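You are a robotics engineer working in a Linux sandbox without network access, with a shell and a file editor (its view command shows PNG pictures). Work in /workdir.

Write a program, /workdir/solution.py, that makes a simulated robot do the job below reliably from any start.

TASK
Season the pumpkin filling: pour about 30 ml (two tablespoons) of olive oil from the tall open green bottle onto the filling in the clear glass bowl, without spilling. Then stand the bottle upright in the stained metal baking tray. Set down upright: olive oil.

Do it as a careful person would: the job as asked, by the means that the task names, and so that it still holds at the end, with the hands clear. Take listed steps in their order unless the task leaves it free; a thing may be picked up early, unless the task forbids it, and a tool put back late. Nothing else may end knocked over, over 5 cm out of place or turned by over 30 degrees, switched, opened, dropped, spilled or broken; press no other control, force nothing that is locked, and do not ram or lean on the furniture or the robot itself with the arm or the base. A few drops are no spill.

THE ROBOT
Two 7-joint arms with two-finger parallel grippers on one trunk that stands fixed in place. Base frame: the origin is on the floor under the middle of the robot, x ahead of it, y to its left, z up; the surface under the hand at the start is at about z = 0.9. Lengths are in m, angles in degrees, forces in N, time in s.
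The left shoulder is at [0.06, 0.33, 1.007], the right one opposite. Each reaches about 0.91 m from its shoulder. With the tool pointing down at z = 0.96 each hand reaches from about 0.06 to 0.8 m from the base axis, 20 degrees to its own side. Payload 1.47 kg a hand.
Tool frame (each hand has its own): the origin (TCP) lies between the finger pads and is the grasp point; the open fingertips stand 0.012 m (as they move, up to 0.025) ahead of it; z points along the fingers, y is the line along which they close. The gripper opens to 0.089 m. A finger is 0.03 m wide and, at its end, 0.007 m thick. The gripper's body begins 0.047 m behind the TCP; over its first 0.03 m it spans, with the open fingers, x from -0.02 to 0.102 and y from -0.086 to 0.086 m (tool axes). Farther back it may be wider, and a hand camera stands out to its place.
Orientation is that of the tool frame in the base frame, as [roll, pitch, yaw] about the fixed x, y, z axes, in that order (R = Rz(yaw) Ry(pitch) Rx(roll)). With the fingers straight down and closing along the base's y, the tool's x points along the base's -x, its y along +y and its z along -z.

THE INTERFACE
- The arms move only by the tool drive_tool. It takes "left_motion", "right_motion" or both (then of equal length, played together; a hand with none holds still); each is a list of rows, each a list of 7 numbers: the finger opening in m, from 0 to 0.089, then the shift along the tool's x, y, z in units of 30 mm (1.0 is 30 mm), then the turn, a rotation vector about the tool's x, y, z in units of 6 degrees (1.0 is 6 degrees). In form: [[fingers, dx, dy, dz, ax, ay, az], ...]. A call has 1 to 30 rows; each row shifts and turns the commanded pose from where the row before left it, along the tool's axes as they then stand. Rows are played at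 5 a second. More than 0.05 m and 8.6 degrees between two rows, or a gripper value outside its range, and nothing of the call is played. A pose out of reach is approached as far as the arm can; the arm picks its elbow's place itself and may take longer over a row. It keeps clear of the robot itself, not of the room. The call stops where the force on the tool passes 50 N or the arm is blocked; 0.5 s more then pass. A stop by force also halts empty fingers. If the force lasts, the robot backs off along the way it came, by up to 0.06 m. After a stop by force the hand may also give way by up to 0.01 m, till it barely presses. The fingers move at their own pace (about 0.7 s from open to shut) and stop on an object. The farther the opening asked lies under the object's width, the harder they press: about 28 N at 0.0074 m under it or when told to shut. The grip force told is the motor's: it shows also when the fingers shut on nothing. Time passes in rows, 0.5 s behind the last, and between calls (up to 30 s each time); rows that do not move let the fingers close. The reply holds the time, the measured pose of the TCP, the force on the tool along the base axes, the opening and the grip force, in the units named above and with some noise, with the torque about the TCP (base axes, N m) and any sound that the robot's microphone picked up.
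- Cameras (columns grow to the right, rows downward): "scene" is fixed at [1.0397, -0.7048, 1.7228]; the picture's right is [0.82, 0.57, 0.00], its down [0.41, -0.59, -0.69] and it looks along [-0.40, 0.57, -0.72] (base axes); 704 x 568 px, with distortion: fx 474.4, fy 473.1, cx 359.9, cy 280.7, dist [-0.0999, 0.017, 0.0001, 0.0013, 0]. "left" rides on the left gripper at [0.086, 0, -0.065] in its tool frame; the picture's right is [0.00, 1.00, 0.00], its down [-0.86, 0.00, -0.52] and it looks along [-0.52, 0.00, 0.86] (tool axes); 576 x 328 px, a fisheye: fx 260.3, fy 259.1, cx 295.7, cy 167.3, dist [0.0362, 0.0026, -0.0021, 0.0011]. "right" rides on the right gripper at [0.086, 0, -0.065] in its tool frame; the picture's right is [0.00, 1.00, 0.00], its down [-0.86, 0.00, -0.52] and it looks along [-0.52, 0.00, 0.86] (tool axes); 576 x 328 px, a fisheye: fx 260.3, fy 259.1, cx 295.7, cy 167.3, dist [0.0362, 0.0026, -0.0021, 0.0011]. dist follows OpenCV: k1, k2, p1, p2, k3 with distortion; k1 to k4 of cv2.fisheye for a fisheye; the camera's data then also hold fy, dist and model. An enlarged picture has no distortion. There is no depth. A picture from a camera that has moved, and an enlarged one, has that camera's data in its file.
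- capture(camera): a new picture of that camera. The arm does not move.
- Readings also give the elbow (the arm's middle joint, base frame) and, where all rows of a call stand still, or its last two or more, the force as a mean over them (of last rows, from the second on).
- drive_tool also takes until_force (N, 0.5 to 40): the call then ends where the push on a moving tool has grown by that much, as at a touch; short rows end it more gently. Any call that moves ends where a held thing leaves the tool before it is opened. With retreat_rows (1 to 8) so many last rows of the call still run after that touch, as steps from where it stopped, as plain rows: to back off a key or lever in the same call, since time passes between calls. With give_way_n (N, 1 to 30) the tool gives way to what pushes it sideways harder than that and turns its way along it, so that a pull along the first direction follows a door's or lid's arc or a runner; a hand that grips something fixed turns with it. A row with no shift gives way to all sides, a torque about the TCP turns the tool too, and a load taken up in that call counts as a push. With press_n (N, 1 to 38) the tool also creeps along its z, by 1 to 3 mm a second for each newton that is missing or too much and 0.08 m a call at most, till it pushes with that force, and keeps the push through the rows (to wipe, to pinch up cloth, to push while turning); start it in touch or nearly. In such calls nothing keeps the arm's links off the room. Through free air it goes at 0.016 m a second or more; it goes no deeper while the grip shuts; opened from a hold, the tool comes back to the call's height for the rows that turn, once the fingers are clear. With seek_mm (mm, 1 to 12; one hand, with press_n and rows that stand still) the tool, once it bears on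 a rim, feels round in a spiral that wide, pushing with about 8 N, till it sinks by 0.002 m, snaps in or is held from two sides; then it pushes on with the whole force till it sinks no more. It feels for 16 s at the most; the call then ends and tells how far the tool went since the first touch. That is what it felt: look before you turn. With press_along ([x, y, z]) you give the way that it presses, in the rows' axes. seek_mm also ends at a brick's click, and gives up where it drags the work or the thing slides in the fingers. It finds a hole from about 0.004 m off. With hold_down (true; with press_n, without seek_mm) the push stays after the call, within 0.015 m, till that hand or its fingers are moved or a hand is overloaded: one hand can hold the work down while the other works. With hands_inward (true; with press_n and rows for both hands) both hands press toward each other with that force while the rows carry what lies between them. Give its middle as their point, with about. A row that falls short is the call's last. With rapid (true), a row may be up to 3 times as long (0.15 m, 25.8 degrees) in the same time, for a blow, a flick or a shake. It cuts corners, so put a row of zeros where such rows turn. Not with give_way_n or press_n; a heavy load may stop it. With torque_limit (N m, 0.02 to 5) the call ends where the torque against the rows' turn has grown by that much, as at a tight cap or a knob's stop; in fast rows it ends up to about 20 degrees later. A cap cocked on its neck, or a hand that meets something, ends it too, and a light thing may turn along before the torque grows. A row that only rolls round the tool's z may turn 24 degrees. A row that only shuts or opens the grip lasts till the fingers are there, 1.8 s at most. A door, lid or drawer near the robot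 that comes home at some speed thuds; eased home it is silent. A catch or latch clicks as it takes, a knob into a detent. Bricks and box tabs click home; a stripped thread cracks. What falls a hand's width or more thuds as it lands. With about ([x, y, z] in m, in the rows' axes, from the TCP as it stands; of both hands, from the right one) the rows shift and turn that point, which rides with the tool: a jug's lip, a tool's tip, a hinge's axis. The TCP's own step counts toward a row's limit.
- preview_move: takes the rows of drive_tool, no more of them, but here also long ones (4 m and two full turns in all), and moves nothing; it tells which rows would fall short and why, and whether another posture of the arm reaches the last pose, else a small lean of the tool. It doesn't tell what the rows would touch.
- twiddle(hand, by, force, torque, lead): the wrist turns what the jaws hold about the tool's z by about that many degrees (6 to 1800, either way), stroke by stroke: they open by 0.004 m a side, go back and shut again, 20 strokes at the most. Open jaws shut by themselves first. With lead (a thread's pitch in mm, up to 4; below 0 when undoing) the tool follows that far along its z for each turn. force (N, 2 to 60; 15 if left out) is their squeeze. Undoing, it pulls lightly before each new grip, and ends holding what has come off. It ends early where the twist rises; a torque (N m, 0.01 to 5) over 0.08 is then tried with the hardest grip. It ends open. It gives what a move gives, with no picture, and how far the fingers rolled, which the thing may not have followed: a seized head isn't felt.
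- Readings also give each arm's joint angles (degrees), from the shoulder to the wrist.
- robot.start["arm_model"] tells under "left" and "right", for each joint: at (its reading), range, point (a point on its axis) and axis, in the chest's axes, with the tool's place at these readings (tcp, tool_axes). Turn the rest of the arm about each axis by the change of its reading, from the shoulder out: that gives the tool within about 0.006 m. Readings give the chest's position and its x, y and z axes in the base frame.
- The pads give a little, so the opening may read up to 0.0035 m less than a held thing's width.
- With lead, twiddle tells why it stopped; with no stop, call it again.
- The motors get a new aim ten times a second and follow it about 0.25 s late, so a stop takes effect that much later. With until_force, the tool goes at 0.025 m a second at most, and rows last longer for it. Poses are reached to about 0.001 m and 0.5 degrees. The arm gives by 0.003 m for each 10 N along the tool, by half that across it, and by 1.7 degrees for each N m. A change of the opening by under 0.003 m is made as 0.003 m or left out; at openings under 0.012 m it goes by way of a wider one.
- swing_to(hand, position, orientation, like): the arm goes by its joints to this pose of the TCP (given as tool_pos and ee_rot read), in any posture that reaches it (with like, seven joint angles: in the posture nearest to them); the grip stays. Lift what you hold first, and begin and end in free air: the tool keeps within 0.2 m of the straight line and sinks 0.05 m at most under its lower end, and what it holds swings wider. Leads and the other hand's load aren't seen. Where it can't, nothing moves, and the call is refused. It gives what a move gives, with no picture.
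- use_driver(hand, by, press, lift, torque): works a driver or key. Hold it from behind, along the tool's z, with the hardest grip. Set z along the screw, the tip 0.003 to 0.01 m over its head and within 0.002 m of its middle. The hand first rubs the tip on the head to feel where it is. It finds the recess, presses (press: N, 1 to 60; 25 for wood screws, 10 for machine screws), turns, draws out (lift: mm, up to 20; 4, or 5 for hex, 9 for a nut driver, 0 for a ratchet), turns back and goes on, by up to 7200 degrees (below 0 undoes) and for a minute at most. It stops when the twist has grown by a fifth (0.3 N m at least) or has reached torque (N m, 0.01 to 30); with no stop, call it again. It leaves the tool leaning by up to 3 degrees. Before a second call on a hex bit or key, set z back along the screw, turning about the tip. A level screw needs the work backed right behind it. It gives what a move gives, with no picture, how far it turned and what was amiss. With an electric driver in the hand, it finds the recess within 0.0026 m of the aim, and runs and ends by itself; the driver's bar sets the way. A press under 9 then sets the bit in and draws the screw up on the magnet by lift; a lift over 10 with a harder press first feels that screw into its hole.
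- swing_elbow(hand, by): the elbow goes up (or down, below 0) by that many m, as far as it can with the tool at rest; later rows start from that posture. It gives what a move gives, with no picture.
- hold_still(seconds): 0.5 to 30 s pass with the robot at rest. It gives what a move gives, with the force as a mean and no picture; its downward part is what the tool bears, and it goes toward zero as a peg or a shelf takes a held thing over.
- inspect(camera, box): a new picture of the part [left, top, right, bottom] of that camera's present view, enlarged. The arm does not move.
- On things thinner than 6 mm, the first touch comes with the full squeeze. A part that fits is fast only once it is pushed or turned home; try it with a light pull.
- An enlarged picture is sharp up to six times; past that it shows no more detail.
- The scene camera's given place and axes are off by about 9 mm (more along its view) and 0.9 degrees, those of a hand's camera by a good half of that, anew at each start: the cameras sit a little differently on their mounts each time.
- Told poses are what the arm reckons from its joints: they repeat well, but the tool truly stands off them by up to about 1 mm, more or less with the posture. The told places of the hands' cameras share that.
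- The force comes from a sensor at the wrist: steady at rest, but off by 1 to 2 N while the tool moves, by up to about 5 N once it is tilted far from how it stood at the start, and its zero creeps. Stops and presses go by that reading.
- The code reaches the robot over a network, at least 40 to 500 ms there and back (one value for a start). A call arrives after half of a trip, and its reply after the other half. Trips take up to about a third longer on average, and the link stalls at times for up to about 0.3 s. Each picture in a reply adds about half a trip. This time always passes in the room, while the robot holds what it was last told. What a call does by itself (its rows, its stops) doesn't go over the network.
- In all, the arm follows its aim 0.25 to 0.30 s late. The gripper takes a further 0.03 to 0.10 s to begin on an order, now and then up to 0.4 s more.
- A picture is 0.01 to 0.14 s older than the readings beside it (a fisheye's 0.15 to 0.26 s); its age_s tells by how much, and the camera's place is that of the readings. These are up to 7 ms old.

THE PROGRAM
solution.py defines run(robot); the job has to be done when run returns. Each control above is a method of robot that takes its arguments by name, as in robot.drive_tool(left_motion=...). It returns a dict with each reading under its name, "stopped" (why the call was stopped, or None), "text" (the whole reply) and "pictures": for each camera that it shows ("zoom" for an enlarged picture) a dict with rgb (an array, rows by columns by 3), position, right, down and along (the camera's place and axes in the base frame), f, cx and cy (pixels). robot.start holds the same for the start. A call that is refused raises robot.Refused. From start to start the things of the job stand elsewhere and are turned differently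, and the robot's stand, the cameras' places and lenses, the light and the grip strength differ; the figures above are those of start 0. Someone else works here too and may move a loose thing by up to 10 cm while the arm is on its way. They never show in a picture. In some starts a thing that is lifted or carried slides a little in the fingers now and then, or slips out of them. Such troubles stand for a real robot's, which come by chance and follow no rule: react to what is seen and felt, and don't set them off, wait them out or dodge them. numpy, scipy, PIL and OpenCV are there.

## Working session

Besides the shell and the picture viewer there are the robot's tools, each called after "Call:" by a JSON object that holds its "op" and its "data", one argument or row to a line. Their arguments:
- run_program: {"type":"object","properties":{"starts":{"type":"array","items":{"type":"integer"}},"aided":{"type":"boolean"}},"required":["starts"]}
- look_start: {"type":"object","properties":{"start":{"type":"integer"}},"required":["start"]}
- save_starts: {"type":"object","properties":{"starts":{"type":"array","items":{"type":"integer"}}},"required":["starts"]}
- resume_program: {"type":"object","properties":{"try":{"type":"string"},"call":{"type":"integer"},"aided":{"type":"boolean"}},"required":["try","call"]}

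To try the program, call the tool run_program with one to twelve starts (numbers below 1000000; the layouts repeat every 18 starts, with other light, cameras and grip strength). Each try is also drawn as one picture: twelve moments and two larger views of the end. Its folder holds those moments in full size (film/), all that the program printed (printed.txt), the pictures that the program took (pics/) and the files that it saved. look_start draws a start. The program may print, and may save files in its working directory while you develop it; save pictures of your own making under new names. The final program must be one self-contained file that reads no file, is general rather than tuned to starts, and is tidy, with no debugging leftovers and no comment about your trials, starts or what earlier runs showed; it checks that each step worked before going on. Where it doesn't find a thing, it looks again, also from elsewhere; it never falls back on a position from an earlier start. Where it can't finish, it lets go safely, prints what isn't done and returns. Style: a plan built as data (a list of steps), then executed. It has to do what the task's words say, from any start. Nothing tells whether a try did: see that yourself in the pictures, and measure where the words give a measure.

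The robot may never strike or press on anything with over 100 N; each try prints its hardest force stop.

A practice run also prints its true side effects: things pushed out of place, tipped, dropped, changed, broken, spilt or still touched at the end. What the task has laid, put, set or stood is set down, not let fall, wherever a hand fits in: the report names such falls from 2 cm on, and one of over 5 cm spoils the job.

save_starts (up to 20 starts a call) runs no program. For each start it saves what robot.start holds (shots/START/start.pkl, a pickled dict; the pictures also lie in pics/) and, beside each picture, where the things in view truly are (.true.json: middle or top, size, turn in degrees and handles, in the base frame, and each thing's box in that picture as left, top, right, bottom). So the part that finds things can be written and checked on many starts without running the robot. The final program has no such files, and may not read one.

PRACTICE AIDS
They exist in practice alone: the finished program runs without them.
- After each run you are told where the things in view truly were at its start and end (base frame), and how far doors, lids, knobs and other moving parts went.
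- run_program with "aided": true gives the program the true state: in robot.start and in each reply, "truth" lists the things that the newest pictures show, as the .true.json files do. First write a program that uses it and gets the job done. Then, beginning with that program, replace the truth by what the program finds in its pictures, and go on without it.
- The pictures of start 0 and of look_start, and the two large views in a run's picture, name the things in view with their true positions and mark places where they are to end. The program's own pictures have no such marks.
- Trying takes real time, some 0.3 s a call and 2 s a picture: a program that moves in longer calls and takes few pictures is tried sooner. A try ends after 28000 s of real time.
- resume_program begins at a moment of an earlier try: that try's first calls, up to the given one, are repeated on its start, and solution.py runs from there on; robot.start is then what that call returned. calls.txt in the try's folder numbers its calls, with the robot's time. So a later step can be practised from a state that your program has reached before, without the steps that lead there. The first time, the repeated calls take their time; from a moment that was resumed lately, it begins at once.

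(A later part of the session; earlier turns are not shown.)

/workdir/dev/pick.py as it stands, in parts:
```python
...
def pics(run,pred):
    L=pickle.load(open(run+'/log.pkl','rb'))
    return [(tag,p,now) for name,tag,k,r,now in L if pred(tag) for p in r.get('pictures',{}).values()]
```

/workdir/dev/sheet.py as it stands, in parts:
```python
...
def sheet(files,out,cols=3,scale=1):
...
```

View /workdir/pics/a.png

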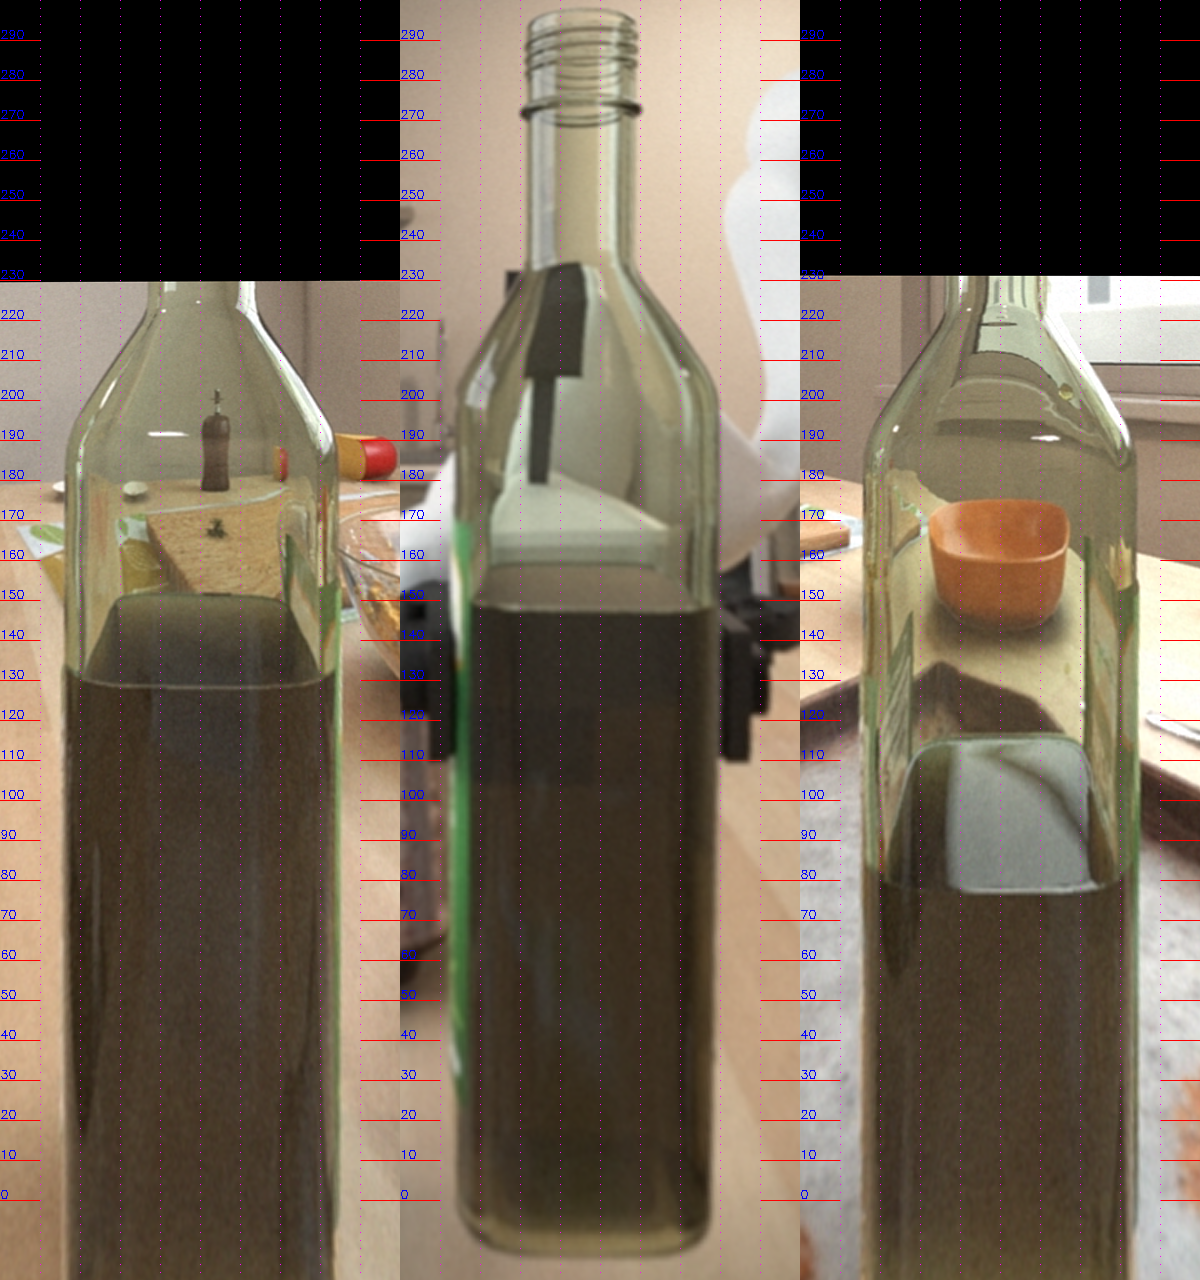

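```bash
cd /workdir && ls -la . dev runs && cat dev/p0_head.py dev/p1_plan.py
```

```text
.:
total 40
drwxr-xr-x  7 agent agent 4096 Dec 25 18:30 .
drwxr-xr-x 22 root  root  4096 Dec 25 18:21 ..
drwxr-xr-x  2 agent agent 4096 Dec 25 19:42 dev
drwxr-xr-x  2 agent agent 4096 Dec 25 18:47 pics
drwxr-xr-x 11 agent agent 4096 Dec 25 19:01 runs
drwxr-xr-x 20 agent agent 4096 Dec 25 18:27 shots
-rw-r--r--  1 agent agent 8583 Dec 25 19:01 solution.py
drwxr-xr-x  3 agent agent 4096 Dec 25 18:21 start0

dev:
total 88
drwxr-xr-x 2 agent agent  4096 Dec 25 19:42 .
drwxr-xr-x 7 agent agent  4096 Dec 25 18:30 ..
-rw-r--r-- 1 agent agent  2763 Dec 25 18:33 e1.py
-rw-r--r-- 1 agent agent  1946 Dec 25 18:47 e2.py
-rw-r--r-- 1 agent agent  2859 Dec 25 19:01 e3.py
-rw-r--r-- 1 agent agent   849 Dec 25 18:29 feas.py
-rw-r--r-- 1 agent agent  1453 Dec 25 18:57 feas2.py
-rw-r--r-- 1 agent agent   868 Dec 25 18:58 feas3.py
-rw-r--r-- 1 agent agent   969 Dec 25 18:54 ikfit.py
-rw-r--r-- 1 agent agent  2090 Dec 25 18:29 kin.py
-rw-r--r-- 1 agent agent  3634 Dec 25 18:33 lib.py
-rw-r--r-- 1 agent agent  2339 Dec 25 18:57 p0_head.py
-rw-r--r-- 1 agent agent 12399 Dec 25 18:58 p1_plan.py
-rw-r--r-- 1 agent agent   210 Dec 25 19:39 pick.py
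-rw-r--r-- 1 agent agent  1008 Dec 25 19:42 prof.py
-rw-r--r-- 1 agent agent   548 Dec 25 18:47 rel.py
-rw-r--r-- 1 agent agent   707 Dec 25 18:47 sheet.py
-rw-r--r-- 1 agent agent  1614 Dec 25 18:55 spheres.py
-rw-r--r-- 1 agent agent   860 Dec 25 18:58 topview.py

runs:
total 44
drwxr-xr-x 11 agent agent 4096 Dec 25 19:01 .
drwxr-xr-x  7 agent agent 4096 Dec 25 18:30 ..
drwxr-xr-x  4 agent agent 4096 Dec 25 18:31 002_start0
drwxr-xr-x  4 agent agent 4096 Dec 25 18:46 003_start4
drwxr-xr-x  4 agent agent 4096 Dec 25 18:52 004_start22
drwxr-xr-x  4 agent agent 4096 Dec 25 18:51 004_start4
drwxr-xr-x  4 agent agent 4096 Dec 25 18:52 004_start40
drwxr-xr-x  4 agent agent 4096 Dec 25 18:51 004_start58
drwxr-xr-x  4 agent agent 4096 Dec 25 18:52 004_start76
drwxr-xr-x  4 agent agent 4096 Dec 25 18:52 004_start94
drwxr-xr-x  4 agent agent 4096 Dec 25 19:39 005_start58
"""Pour about 30 ml of olive oil onto the filling, then stand the bottle in the baking tray."""
import itertools
import warnings
from dataclasses import dataclass, replace

import cv2
import numpy as np
from scipy.ndimage import gaussian_filter1d
from scipy.optimize import minimize
from scipy.spatial.transform import Rotation

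# The things (m). Heights on the bottle count from its bottom.
TABLE_Z = 0.9
BOTTLE_HEIGHT, BOTTLE_HALF, BOTTLE_CORNER, LIP_RADIUS = 0.288, 0.031, 0.009, 0.0125
BOWL_RADIUS, BOWL_TOP = 0.113, 1.001
TRAY_HALF, TRAY_TOP, TRAY_FLOOR = (0.226, 0.161), 0.925, 0.902
CLUTTER_TOP = 0.93

# How the bottle is handled (m).
GRIP_HEIGHT = 0.125
STANDOFF = 0.10
CARRY_GAP = 0.045
OPEN, SHUT = 0.089, 0.0

HANDS = ("right", "left")
UP = np.array([0.0, 0.0, 1.0])


class Trouble(Exception):
    """A step did not work out."""


# ---------------------------------------------------------------- geometry

def unit(v):
    return np.asarray(v, float) / np.linalg.norm(v)


def heading(azimuth):
    return np.array([np.cos(np.radians(azimuth)), np.sin(np.radians(azimuth)), 0.0])


def wrap(angle, period=360.0):
    return (angle + period / 2) % period - period / 2


def at(xy, z):
    return np.array([xy[0], xy[1], z])


def turn(vector):
    return cv2.Rodrigues(np.asarray(vector, float))[0]


def turn_between(first, second):
    """Rotation vector (base axes) that takes one orientation to another."""
    return Rotation.from_matrix(second @ first.T).as_rotvec()


def level_hand(azimuth, roll=0.0):
    """Tool axes with the fingers level along an azimuth, the camera on top, then rolled."""
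    z = heading(azimuth)
    return np.column_stack([UP, np.cross(z, UP), z]) @ turn([0, 0, np.radians(roll)])


def azimuth_of(axes):
    return np.degrees(np.arctan2(axes[1, 2], axes[0, 2]))


def line(start, goal, step=0.03, angle=8.0):
    """Evenly spaced poses from one pose (left out) to another."""
    shift, spin = goal[0] - start[0], turn_between(start[1], goal[1])
    count = int(np.ceil(max(np.linalg.norm(shift) / step, np.degrees(np.linalg.norm(spin)) / angle, 1e-6)))
    return [(start[0] + shift * t, turn(spin * t) @ start[1]) for t in np.arange(1, count + 1) / count]


def through(start, goals, **spacing):
    return [pose for a, b in zip([start] + goals, goals) for pose in line(a, b, **spacing)]


# ---------------------------------------------------------------- the arms' model

HAND_BALLS = np.array([
    [0, 0, -0.25, 0.05], [0, 0, -0.19, 0.045], [0, 0, -0.14, 0.045], [0, 0, -0.09, 0.045],
    [-0.045, 0, -0.085, 0.027], [0.05, 0, -0.10, 0.015], [0.086, 0, -0.068, 0.02],
    [0, 0.06, -0.055, 0.026], [0, -0.06, -0.055, 0.026], [0, 0.045, -0.005, 0.017], [0, -0.045, -0.005, 0.017]])
FINGER_BALLS = 5
MAST_XY, MAST_RADIUS = np.array([-0.08, 0.0]), 0.06


class ArmModel:
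    """Kinematics of one arm, and balls that cover its links."""

    def __init__(self, start, hand):
        model = start["arm_model"][hand]
        chest, origin = np.array(start["chest axes"], float).T, np.array(start["chest position"], float)
        self.rest, self.range = np.radians(model["at"]), np.radians(model["range"])
        self.points = np.array(model["point"]) @ chest.T + origin
        self.axes = np.array([unit(chest @ axis) for axis in model["axis"]])
        self.cross = np.array([np.cross(np.eye(3), axis) for axis in self.axes])
        self.tcp = chest @ model["tcp"] + origin
        self.tool = Rotation.from_matrix(chest @ np.array(model["tool_axes"]).T).as_matrix()
        self.shoulder = self.points[0]

    def forward(self, joints):
        """TCP, tool axes, and a point on and the direction of each joint's axis."""
        change = (joints - self.rest)[:, None, None]
        turns = np.eye(3) + np.sin(change) * self.cross + (1 - np.cos(change)) * (self.cross @ self.cross)
        rot, shift, points, axes = np.eye(3), np.zeros(3), np.empty((7, 3)), np.empty((7, 3))
        for i in range(7):
            points[i], axes[i] = rot @ self.points[i] + shift, rot @ self.axes[i]
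            rot = rot @ turns[i]
            shift = points[i] - rot @ self.points[i]
        return rot @ self.tcp + shift, rot @ self.tool, points, axes

    def solve(self, pose, joints, rounds=8):
        """The joints that reach a pose by the least change, as the arm's own control does; or None."""
        for _ in range(rounds):
            tcp, tool, points, axes = self.forward(joints)
            error = np.concatenate([pose[0] - tcp, 0.3 * cv2.Rodrigues(pose[1] @ tool.T)[0][:, 0]])
            if error @ error < 1e-6:
                return joints
            jacobian = np.vstack([np.cross(axes, tcp - points).T, 0.3 * axes.T])
            step = jacobian.T @ np.linalg.solve(jacobian @ jacobian.T + 1e-4 * np.eye(6), error)
            joints = np.clip(joints + step * min(1.0, 0.4 / np.abs(step).max()), *self.range.T)
        return None

    def postures(self, pose, joints):
        """Distinct ways to reach a pose, with the elbow and the wrist in various places."""
        found = []
        aim = pose[0] - 0.25 * pose[1][:, 2] - self.shoulder
        pan = np.arctan2(aim[1], aim[0]) * np.sign(self.axes[0, 2])
        for swivel, side in itertools.product((0.0, 0.6, -0.6, 1.1, -1.1), (1, -1)):
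            seed = np.array([pan - swivel, 0.3 * abs(swivel), swivel, 2.0, 1.7 * side, 1.2, -2.3 * side])
            for guess in ([joints] if not found and swivel == 0 and side == 1 else []) + [seed]:
                q = self.solve(pose, guess, rounds=25)
                if q is not None and all(np.abs(q - other).max() > 0.25 for other in found):
                    found.append(q)
        return found

    def balls(self, joints):
        """Centres and radii: three for the upper arm, three for the elbow, then forearm and hand."""
        tcp, tool, points, axes = self.forward(joints)
        shoulder, top, elbow, wrist = points[1:5]
        fore = axes[4] * np.sign(axes[4] @ (wrist - elbow))
        bend = wrist - 0.3425 * fore
        links = [(shoulder + 0.04 * axes[1], 0.085), (0.6 * shoulder + 0.4 * top + 0.03 * axes[1], 0.08),
                 (0.25 * shoulder + 0.75 * top, 0.06),
                 (elbow, 0.06), (elbow - 0.07 * axes[3], 0.055), (bend - 0.04 * axes[3] + 0.03 * fore, 0.06),
                 (bend + 0.12 * fore, 0.05), (bend + 0.19 * fore + 0.01 * axes[5], 0.05),
                 (wrist - 0.08 * fore + 0.055 * axes[5], 0.045), (wrist + 0.055 * axes[5], 0.045), (wrist, 0.05)]
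        centres = np.vstack([[centre for centre, _ in links], tcp + HAND_BALLS[:, :3] @ tool.T])
        return centres, np.concatenate([[radius for _, radius in links], HAND_BALLS[:, 3]])


def post_gap(centres, radii, xy, radius, top):
    """Distance of balls from an upright cylinder."""
    aside = np.linalg.norm(centres[:, :2] - xy, axis=1) - radius
    above = centres[:, 2] - top
    return np.hypot(np.maximum(aside, 0), np.maximum(above, 0)) + np.minimum(np.maximum(aside, above), 0) - radii


@dataclass(frozen=True)
class Room:
    """What an arm has to keep clear of."""
    other: tuple
    bowl: np.ndarray = None
    bottle: np.ndarray = None
    grasping: bool = False
    held_at: float = None

    def gap(self, model, joints):
        centres, radii = model.balls(joints)
        own_base = post_gap(centres[8:], radii[8:], model.shoulder[:2], 0.07, model.shoulder[2])
        own_upper = np.linalg.norm(centres[8:, None] - centres[:3], axis=2) - radii[8:, None] - radii[:3]
        other = np.linalg.norm(centres[:, None] - self.other[0], axis=2) - radii[:, None] - self.other[1]
        floor = np.where(np.abs(centres[:, 1]) + radii > 0.68, TABLE_Z + 0.2, CLUTTER_TOP)
        gaps = [own_base.min(), own_upper.min(), other.min() - 0.02, (centres[:, 2] - radii - floor)[3:].min(),
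                post_gap(centres, radii, MAST_XY, MAST_RADIUS, 2.0).min()]
        if self.bottle is not None:
            count = len(radii) - (FINGER_BALLS + 3 if self.grasping else 0)
            gaps.append(post_gap(centres, radii, self.bottle, 0.04, TABLE_Z + 0.22)[:count].min())
            gaps.append(post_gap(centres, radii, self.bottle, 0.017, TABLE_Z + BOTTLE_HEIGHT)[:count].min())
        if self.bowl is not None:
            gaps.append(post_gap(centres, radii, self.bowl, BOWL_RADIUS, BOWL_TOP).min())
        if self.bowl is not None and self.held_at is not None:
            tcp, tool = model.forward(joints)[:2]
            along = np.array([0.03, 0.07, 0.11, 0.15, 0.19, 0.27]) - self.held_at
            held = tcp + along[:, None] * tool[:, 0]
            gaps.append(post_gap(held, np.array([0.036] * 5 + [0.018]), self.bowl, BOWL_RADIUS, BOWL_TOP).min())
        return min(gaps)


def slack(model, room, joints):
    """How comfortable a posture is: 1 is ample room, 0 is touching something or at a joint's end."""
    to_limit = np.minimum(joints - model.range[:, 0], model.range[:, 1] - joints).min()
    stretch = joints[3] - np.radians(28)
    return min(1.0, room.gap(model, joints) / 0.025, (to_limit - 0.03) / 0.2, stretch / 0.3)


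def rehearse(model, room, joints, poses, need=0.0):
    """Follow poses on the model. Gives the least slack and the last joints; gives up at or below need."""
    least = 1.0
    for pose in poses:
        reached = model.solve(pose, joints)
        if reached is None or np.abs(reached - joints).max() > 0.6:
            return -1.0, joints
        joints = reached
        least = min(least, slack(model, room, joints))
        if least <= need:
            break
    return least, joints


# ---------------------------------------------------------------- the motions of the job

def grasp_poses(bottle, azimuth):
    """Above and behind the bottle, just behind it, and round it."""
    axes = level_hand(azimuth)
    grasp = at(bottle, TABLE_Z + GRIP_HEIGHT)
    return [(grasp - (STANDOFF + 0.02) * axes[:, 2] + 0.25 * UP, axes),
            (grasp - STANDOFF * axes[:, 2], axes), (grasp, axes)]


def pour_pose(bowl, azimuth, way, tilt, held_at):
    """The hand's pose that tilts the bottle (way: +1 or -1 about the fingers) with its lip over the bowl."""
    axes = level_hand(azimuth, way * tilt)
    toward = way * level_hand(azimuth)[:, 1]
    back = np.interp(tilt, [0, 45, 70], [0.205, 0.205, 0.172])
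    height = np.interp(tilt, [0, 15, 45, 70, 85], [CARRY_GAP, 0.05, 0.045, 0.03, 0.035])
    pivot = at(bowl, TABLE_Z + GRIP_HEIGHT + height) - back * toward
    return pivot + (held_at - GRIP_HEIGHT) * axes[:, 0], axes


def carry_routes(start, goal, bowl, model):
    """Level ways between two poses: straight, or bowed away from the bowl or from the shoulder."""
    middle = (start[0] + goal[0]) / 2
    axes = turn(turn_between(start[1], goal[1]) / 2) @ start[1]
    away = [unit(at(middle[:2] - centre, 0)) for centre in (bowl, model.shoulder[:2])]
    return [[goal]] + [[(middle + shift, axes), goal] for shift in (0.07 * away[0], 0.1 * away[1], 0.14 * away[0])]


def best_route(model, room, joints, start, goal, need=0.0):
    best = (-1.0, joints, None)
    for route in carry_routes(start, goal, room.bowl, model):
        least, end = rehearse(model, room, joints, through(start, route, step=0.04, angle=12), max(need, best[0]))
        if least > max(need, best[0]):
            best = (least, end, route)
        if least > 0.8 or (best[2] is None and least < 0 and model.solve(goal, end, rounds=20) is None):
            break
    return best


def plan_set_down(model, room, joints, tray, need=0.0, enough=0.85):
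    """The best way to carry the bottle to the tray, lower it and draw back: (slack, route) or None."""
    start, best = model.forward(joints)[:2], None
    centre, yaw = tray
    inward = heading(yaw) * np.sign(heading(yaw) @ at(model.shoulder[:2] - centre, 0))
    spots = [(0.0, centre)] + [(shift, centre + shift * inward[:2]) for shift in (0.05, 0.1)]
    swings = sorted(range(-120, 121, 20), key=abs)
    for (shift, spot), swing in itertools.product(spots, swings):
        axes = level_hand(azimuth_of(start[1]) + swing)
        down = at(spot, TRAY_FLOOR + room.held_at)
        above = (down + CARRY_GAP * UP, axes)
        floor = (best[0] if best else need) + 3 * shift
        if floor >= 1 or np.linalg.norm(down - 0.25 * axes[:, 2] - model.shoulder) > 0.72:
            continue
        least, q, route = best_route(model, room, joints, start, above, floor)
        if route is None:
            continue
        clear = (down - STANDOFF * axes[:, 2] + 0.02 * UP, axes)
        last, _ = rehearse(model, replace(room, held_at=None), q, through(above, [(down, axes), clear], step=0.05))
        if min(least, last) > floor:
            best = (min(least, last) - 3 * shift, route)
            if best[0] >= enough:
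                break
    return best


def plan_pour(model, room, joints, tray, need=0.0, enough=0.8):
    """The best place to pour from that also leads on to the tray: (slack, route, azimuth, way) or None."""
    start, best = model.forward(joints)[:2], None
    for swing, way in itertools.product(sorted(range(-160, 161, 20), key=abs), (1, -1)):
        azimuth = azimuth_of(start[1]) + swing
        station = pour_pose(room.bowl, azimuth, way, 0, room.held_at)
        floor = best[0] if best else need
        wrist = station[0] - 0.25 * station[1][:, 2]
        if station[0][0] > room.bowl[0] + 0.05 or np.linalg.norm(wrist - model.shoulder) > 0.68:
            continue
        least, q, route = best_route(model, room, joints, start, station, floor)
        if route is None:
            continue
        tilts = [pour_pose(room.bowl, azimuth, way, tilt, room.held_at) for tilt in (15, 30, 45, 60, 75, 92)]
        least = min(least, rehearse(model, room, q, tilts, floor)[0])
        onward = plan_set_down(model, room, q, tray, floor, min(least, enough)) if least > floor else None
        if onward:
            best = (min(least, onward[0]), route, azimuth, way)
            if best[0] >= enough:
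                break
    return best


def grasp_options(model, room, joints, bottle, yaw):
    """Each face and posture in which an arm can take the bottle: (slack, azimuth, joints above, joints lifted)."""
    options = []
    for azimuth in wrap(yaw + np.arange(4) * 90.0):
        hover, near, grasp = grasp_poses(bottle, azimuth)
        lifted = (grasp[0] + CARRY_GAP * UP, grasp[1])
        for q in model.postures(near, joints):
            rise, above = rehearse(model, room, q, [near] + line(near, hover, step=0.05))
            if rise > 0:
                enter, end = rehearse(model, replace(room, grasping=True), q, through(near, [grasp, lifted], step=0.05))
                if enter > 0:
                    options.append((min(rise, enter), azimuth, above, end))
    return options
```

```bash
cd /workdir && cat dev/lib.py dev/e3.py dev/pick.py dev/sheet.py dev/feas3.py
```

```text
import pickle
class Bot:
    def __init__(s, robot):
        s.r=robot; s.now=dict(robot.start); s.log=[]; s.grip={'left':0.089,'right':0.089}
    def call(s,name,tag='',**k):
        r=getattr(s.r,name)(**k)
        s.now.update({a:b for a,b in r.items() if a!='pictures'})
        s.log.append((name,tag,k,r,{a:b for a,b in s.now.items() if a!='pictures'}))
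        if r.get('stopped'): print('STOPPED',name,tag,r['stopped'])
        for key in r:
            if 'reach' in key or 'sound' in key or 'short' in key: print('  note',key,r[key])
        return r
    def save(s):
        pickle.dump(s.log,open('log.pkl','wb'))
    def pose(s,h):
        return np.array(s.now[h+'_tool_pos']), euler(s.now[h+'_ee_rot'])
    def q(s,h): return np.radians(s.now[h+'_joint angles'])
    def path(s,h,poses,tag='',**k):
        p,R=s.pose(h); rows=[]
        for p2,R2 in poses:
            rows.append([s.grip[h],*(R.T@(p2-p)/0.03),*(Rot.from_matrix(R.T@R2).as_rotvec(degrees=True)/6)])
            p,R=p2,R2
        rows=[[float(x) for x in r] for r in rows]
        for i in range(0,len(rows),30):
            r=s.call('drive_tool',tag,**{h+'_motion':rows[i:i+30]},**k)
            if r['stopped']: break
        return r
    def move(s,h,p2,R2=None,step=0.025,turn=5,tag='',**k):
        p,R=s.pose(h); p2=np.array(p2,float)
        if R2 is None: R2=R
        w=Rot.from_matrix(R2@R.T).as_rotvec()
        n=int(max(1,np.ceil(np.linalg.norm(p2-p)/step),np.ceil(np.degrees(np.linalg.norm(w))/turn)))
        r=s.path(h,[(p+(p2-p)*t,rotvec(w*t)@R) for t in np.arange(1,n+1)/n],tag,**k)
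        s.show(h,tag); return r
    def show(s,h,tag=''):
        n=s.now
        print(tag,n['time'],n[h+'_tool_pos'],n[h+'_ee_rot'],n[h+'_joint angles'],n[h+'_wrist_force'],n[h+'_moment'],n[h+'_finger_gap'],n[h+'_grip_force'])
    def fingers(s,h,g):
        s.grip[h]=g
        return s.call('drive_tool','grip',**{h+'_motion':[[g,0,0,0,0,0,0]]})
    def swing(s,h,p,R,like):
        r=s.call('swing_to','swing',hand=h,position=[float(x) for x in p],orientation=[float(x) for x in to_euler(R)],like=[float(x) for x in np.degrees(like)])
        s.show(h,'swing'); return r
    def weigh(s,h,t=2,tag=''):
        r=s.call('hold_still',tag,seconds=t)
        print('  weigh',tag,r['time'],r[h+'_mean force'],r[h+'_moment'])
        return r[h+'_mean force']

def project(cam,P):
    import cv2
    P=np.atleast_2d(P)-cam['position']
    x,y,z=P@cam['right'],P@cam['down'],P@cam['along']
    m=cam.get('model')
    if m=='fisheye':
        r=np.hypot(x,y); th=np.arctan2(r,z); k=cam['dist']; t2=th*th
        s=th*(1+t2*(k[0]+t2*(k[1]+t2*(k[2]+t2*k[3]))))/np.maximum(r,1e-9)
        a,b=x*s,y*s
    else:
        a,b=x/z,y/z
        if m=='radial':
            k1,k2,p1,p2,k3=cam['dist']; r2=a*a+b*b; g=1+r2*(k1+r2*(k2+r2*k3))
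            a,b=a*g+2*p1*a*b+p2*(r2+2*a*a), b*g+p1*(r2+2*b*b)+2*p2*a*b
    return np.stack([cam['cx']+cam['f']*a,cam['cy']+cam.get('fy',cam['f'])*b],-1)

def look_pose(eye,target,up=(0,0,1)):
    """tool pose that puts the hand camera at eye looking at target"""
    a=np.array(target,float)-eye; a/=np.linalg.norm(a)
    r=np.cross(a,up); r/=np.linalg.norm(r); d=np.cross(a,r)
    C=np.column_stack([r,d,a])
    Ct=np.column_stack([[0,1,0],[-0.856,0,-0.517],[-0.517,0,0.856]])
    R=Rot.from_matrix(C@Ct.T).as_matrix()
    return np.array(eye)-R@np.array([0.086,0,-0.065]),R

def box_about(cam,P,half):
    u,v=project(cam,P)[0]
    H,W=cam['rgb'].shape[:2]
    return [int(max(0,u-half)),int(max(0,v-half)),int(min(W,u+half)),int(min(H,v+half))]
def truth(r,name):
    return [t for t in r['truth'] if t['name']==name][0]
def run(robot):
    b=Bot(robot)
    try: go(b,robot)
    finally: b.save()
def go(b,robot):
    S=robot.start; h='right'
    b.show=lambda *a:None
    bt=truth(S,'olive oil bottle'); bowl=np.array(truth(S,'glass mixing bowl')['centre']); tray=np.array(truth(S,'baking tray')['top'])
    B=np.array(bt['centre']); az=(bt['yaw']-45)%90+45
    c=Chain(S,h); cl=Chain(S,'left')
    for hh in ('left','right'):
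        p,R=b.pose(hh); b.move(hh,[p[0],p[1],1.32],tag='up')
    b.move('left',[0.35,0.35,1.3],tag='away')
    R=side(az); G=np.array([B[0],B[1],1.025]); pre=G-R[:,2]*0.1
    hi=pre+[0,0,0.25]
    q=c.ik(hi,R,np.radians([20,6,-3,100,100,90,-140]))
    b.swing(h,hi,R,q)
    b.move(h,pre,R,tag='down')
    r=b.call('capture','near',camera=h)
    b.call('inspect','near',camera=h,box=[200,0,400,328])
    b.move(h,G,R,step=0.015,tag='in')
    b.fingers(h,0.0)
    b.move(h,G+[0,0,0.045],R,step=0.01,tag='lift')
    R=side(90)
    W=np.array([bowl[0]-0.205,bowl[1],1.07])
    b.move(h,W,R,tag='carry')
    p,Rl=look_pose(np.array([bowl[0]-0.16,bowl[1]+0.27,1.15]),[bowl[0]-0.16,bowl[1],1.03])
    q=cl.ik(p,Rl,np.radians([105.3, -49.7, -114.3, 100.3, 56.1, 85.7, -117.1]))
    b.swing('left',p,Rl,q)
    cam=b.call('capture','obs',camera='left')['pictures']['left']
    b.call('inspect','whole',camera='left',box=box_about(cam,W+[0,0,0.02],150))
    def pose(a):
        back=np.interp(a,[0,45,70],[0.205,0.205,0.172]); z=np.interp(a,[0,15,45,70,85],[.045,.05,.045,.03,.035])
        return np.array([bowl[0]-back,bowl[1],1.025+z]),R@rotvec([0,0,np.radians(a)])
    def measure(tag):
        b.weigh(h,3,tag)
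        b.call('inspect','level '+tag,camera='left',box=box_about(cam,W+[0,0.03,0.035],55))
        b.call('capture','hand '+tag,camera=h)
    measure('0')
    for n,(a,t) in enumerate([(81,4),(82,4),(83,4),(84,2),(84,2),(84,8),(84,25),(85,2),(85,2),(86,2),(86,2),(87,2),(88,2),(89,2),(90,2)]):
        up=list(np.linspace(0,a-8,13)[1:])+[a-6,a-4,a-2,a]
        b.path(h,[pose(x) for x in up],'tilt')
        t0=b.now['time']; print(n,a,t,t0,b.now[h+'_ee_rot'],truth(b.now,'olive oil bottle')['centre'])
        b.call('inspect',f'stream {n}',camera='left',box=box_about(cam,[bowl[0]-0.02,bowl[1],1.03],55))
        b.call('hold_still',seconds=t)
        b.call('inspect',f'stream2 {n}',camera='left',box=box_about(cam,[bowl[0]-0.02,bowl[1],1.03],55))
        print('   dwell',b.now['time']-t0)
        b.path(h,[pose(x) for x in np.linspace(a,0,15)[1:]],'back')
        measure(str(n+1))
    b.move(h,[0.5,tray[1],1.07],side(60),tag='carry')
    b.move(h,[tray[0],tray[1],1.07],side(45),tag='carry')
    b.move(h,[tray[0],tray[1],1.01],step=0.005,until_force=4,tag='set')
    b.fingers(h,0.089)
    p,R=b.pose(h)
    b.move(h,p-R[:,2]*0.1,tag='back')
    b.call('capture','end',camera=h)
    b.call('inspect','end',camera=h,box=[200,0,400,328])
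import pickle,sys
from sheet import sheet
def pics(run,pred):
    L=pickle.load(open(run+'/log.pkl','rb'))
    return [(tag,p,now) for name,tag,k,r,now in L if pred(tag) for p in r.get('pictures',{}).values()]
import sys
from PIL import Image, ImageDraw
def sheet(files,out,cols=3,scale=1):
    ims=[Image.open(f).convert('RGB') if isinstance(f,str) else Image.fromarray(f) for f in files]
    w=int(max(i.width for i in ims)*scale);h=int(max(i.height for i in ims)*scale)
    rows=(len(ims)+cols-1)//cols
    W=Image.new('RGB',(w*cols,h*rows))
    for k,(i,f) in enumerate(zip(ims,files)):
        i=i.resize((int(i.width*scale),int(i.height*scale)),Image.LANCZOS)
        if isinstance(f,str): ImageDraw.Draw(i).text((5,5),f.split('/')[-1],fill=(255,0,255))
        W.paste(i,((k%cols)*w,(k//cols)*h))
    W.save(out)
if __name__=='__main__':
    sheet(sys.argv[4:],sys.argv[1],int(sys.argv[2]),float(sys.argv[3]))
from feas2 import *
bowl=np.array([0.703,0.102]); tray=(np.array([0.689,-0.26]),-89)
print('az from -180 step 15')
for x in (0.21,0.28,0.35,0.42,0.49,0.55):
  for y in (-0.41,-0.31,-0.21,-0.1,0.0,0.1,0.2):
    B=np.array([x,y])
    if np.linalg.norm(B-bowl)<0.16 or (x>0.5 and y<0): continue
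    tab={}
    for h,o in (('right','left'),('left','right')):
        room=Room(M[o].balls(park[o]),bowl,B)
        for yaw in range(0,90,15):
            for s,az,qa,qe in grasp_options(M[h],room,M[h].rest,B,yaw):
                k=(h,int(round(az))); tab[k]=max(tab.get(k,0),s)
    st=lambda h:''.join('.' if (h,a) not in tab else str(min(9,int(tab[h,a]*10))) for a in range(-180,180,15))
    cov=[max([0]+[tab.get((h,a),0) for h in HANDS for a in range(-180+yaw,180,90)]) for yaw in range(0,90,15)]
    print(x,'%5.2f'%y,st('right'),st('left'),np.round(cov,1),flush=True)
```

```bash
cd /workdir/dev && cat > t1.py <<'E'
from pick import *
P=pics('../runs/005_start58',lambda t:t.startswith('hand') or t in('near','end'))
print([p[0] for p in P])
sel=[0,2,12,13,14,15,16,17,18]
sheet([P[i][1]['rgb'] for i in sel],'../pics/t1.png',3,1)
E
python t1.py; cat ../shots/0/pics/*scene.true.json 2>/dev/null | head -80; ls ../shots/0 ../shots/0/pics
```

```text
['near', 'near', 'hand 0', 'hand 1', 'hand 2', 'hand 3', 'hand 4', 'hand 5', 'hand 6', 'hand 7', 'hand 8', 'hand 9', 'hand 10', 'hand 11', 'hand 12', 'hand 13', 'hand 14', 'hand 15', 'end', 'end']
{"time_s": 0.0, "things": [{"name": "olive oil bottle", "centre": [0.439, 0.095, 1.044], "size": [0.062, 0.062, 0.288], "yaw": 38.0, "tilt": 0, "foot_top_z": [0.9, 1.188], "box": [332, 132, 358, 238]}, {"name": "glass mixing bowl", "centre": [0.752, 0.102, 0.951], "size": [0.226, 0.226, 0.101], "yaw": -90.0, "tilt": 0, "foot_top_z": [0.9, 1.001], "box": [408, 215, 507, 293]}, {"name": "baking tray", "top": [0.739, -0.26, 0.902], "size": [0.408, 0.278], "yaw": -89.0}, {"name": "lid", "centre": [0.45, -0.3, 0.91], "size": [0.033, 0.033, 0.02], "yaw": -90.0, "tilt": 0, "foot_top_z": [0.9, 0.92], "box": [238, 316, 253, 332]}]}../shots/0:
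pics
start.pkl

../shots/0/pics:
000_left.json
000_left.png
000_left.true.json
000_right.json
000_right.png
000_right.true.json
000_scene.json
000_scene.png
000_scene.true.json
```

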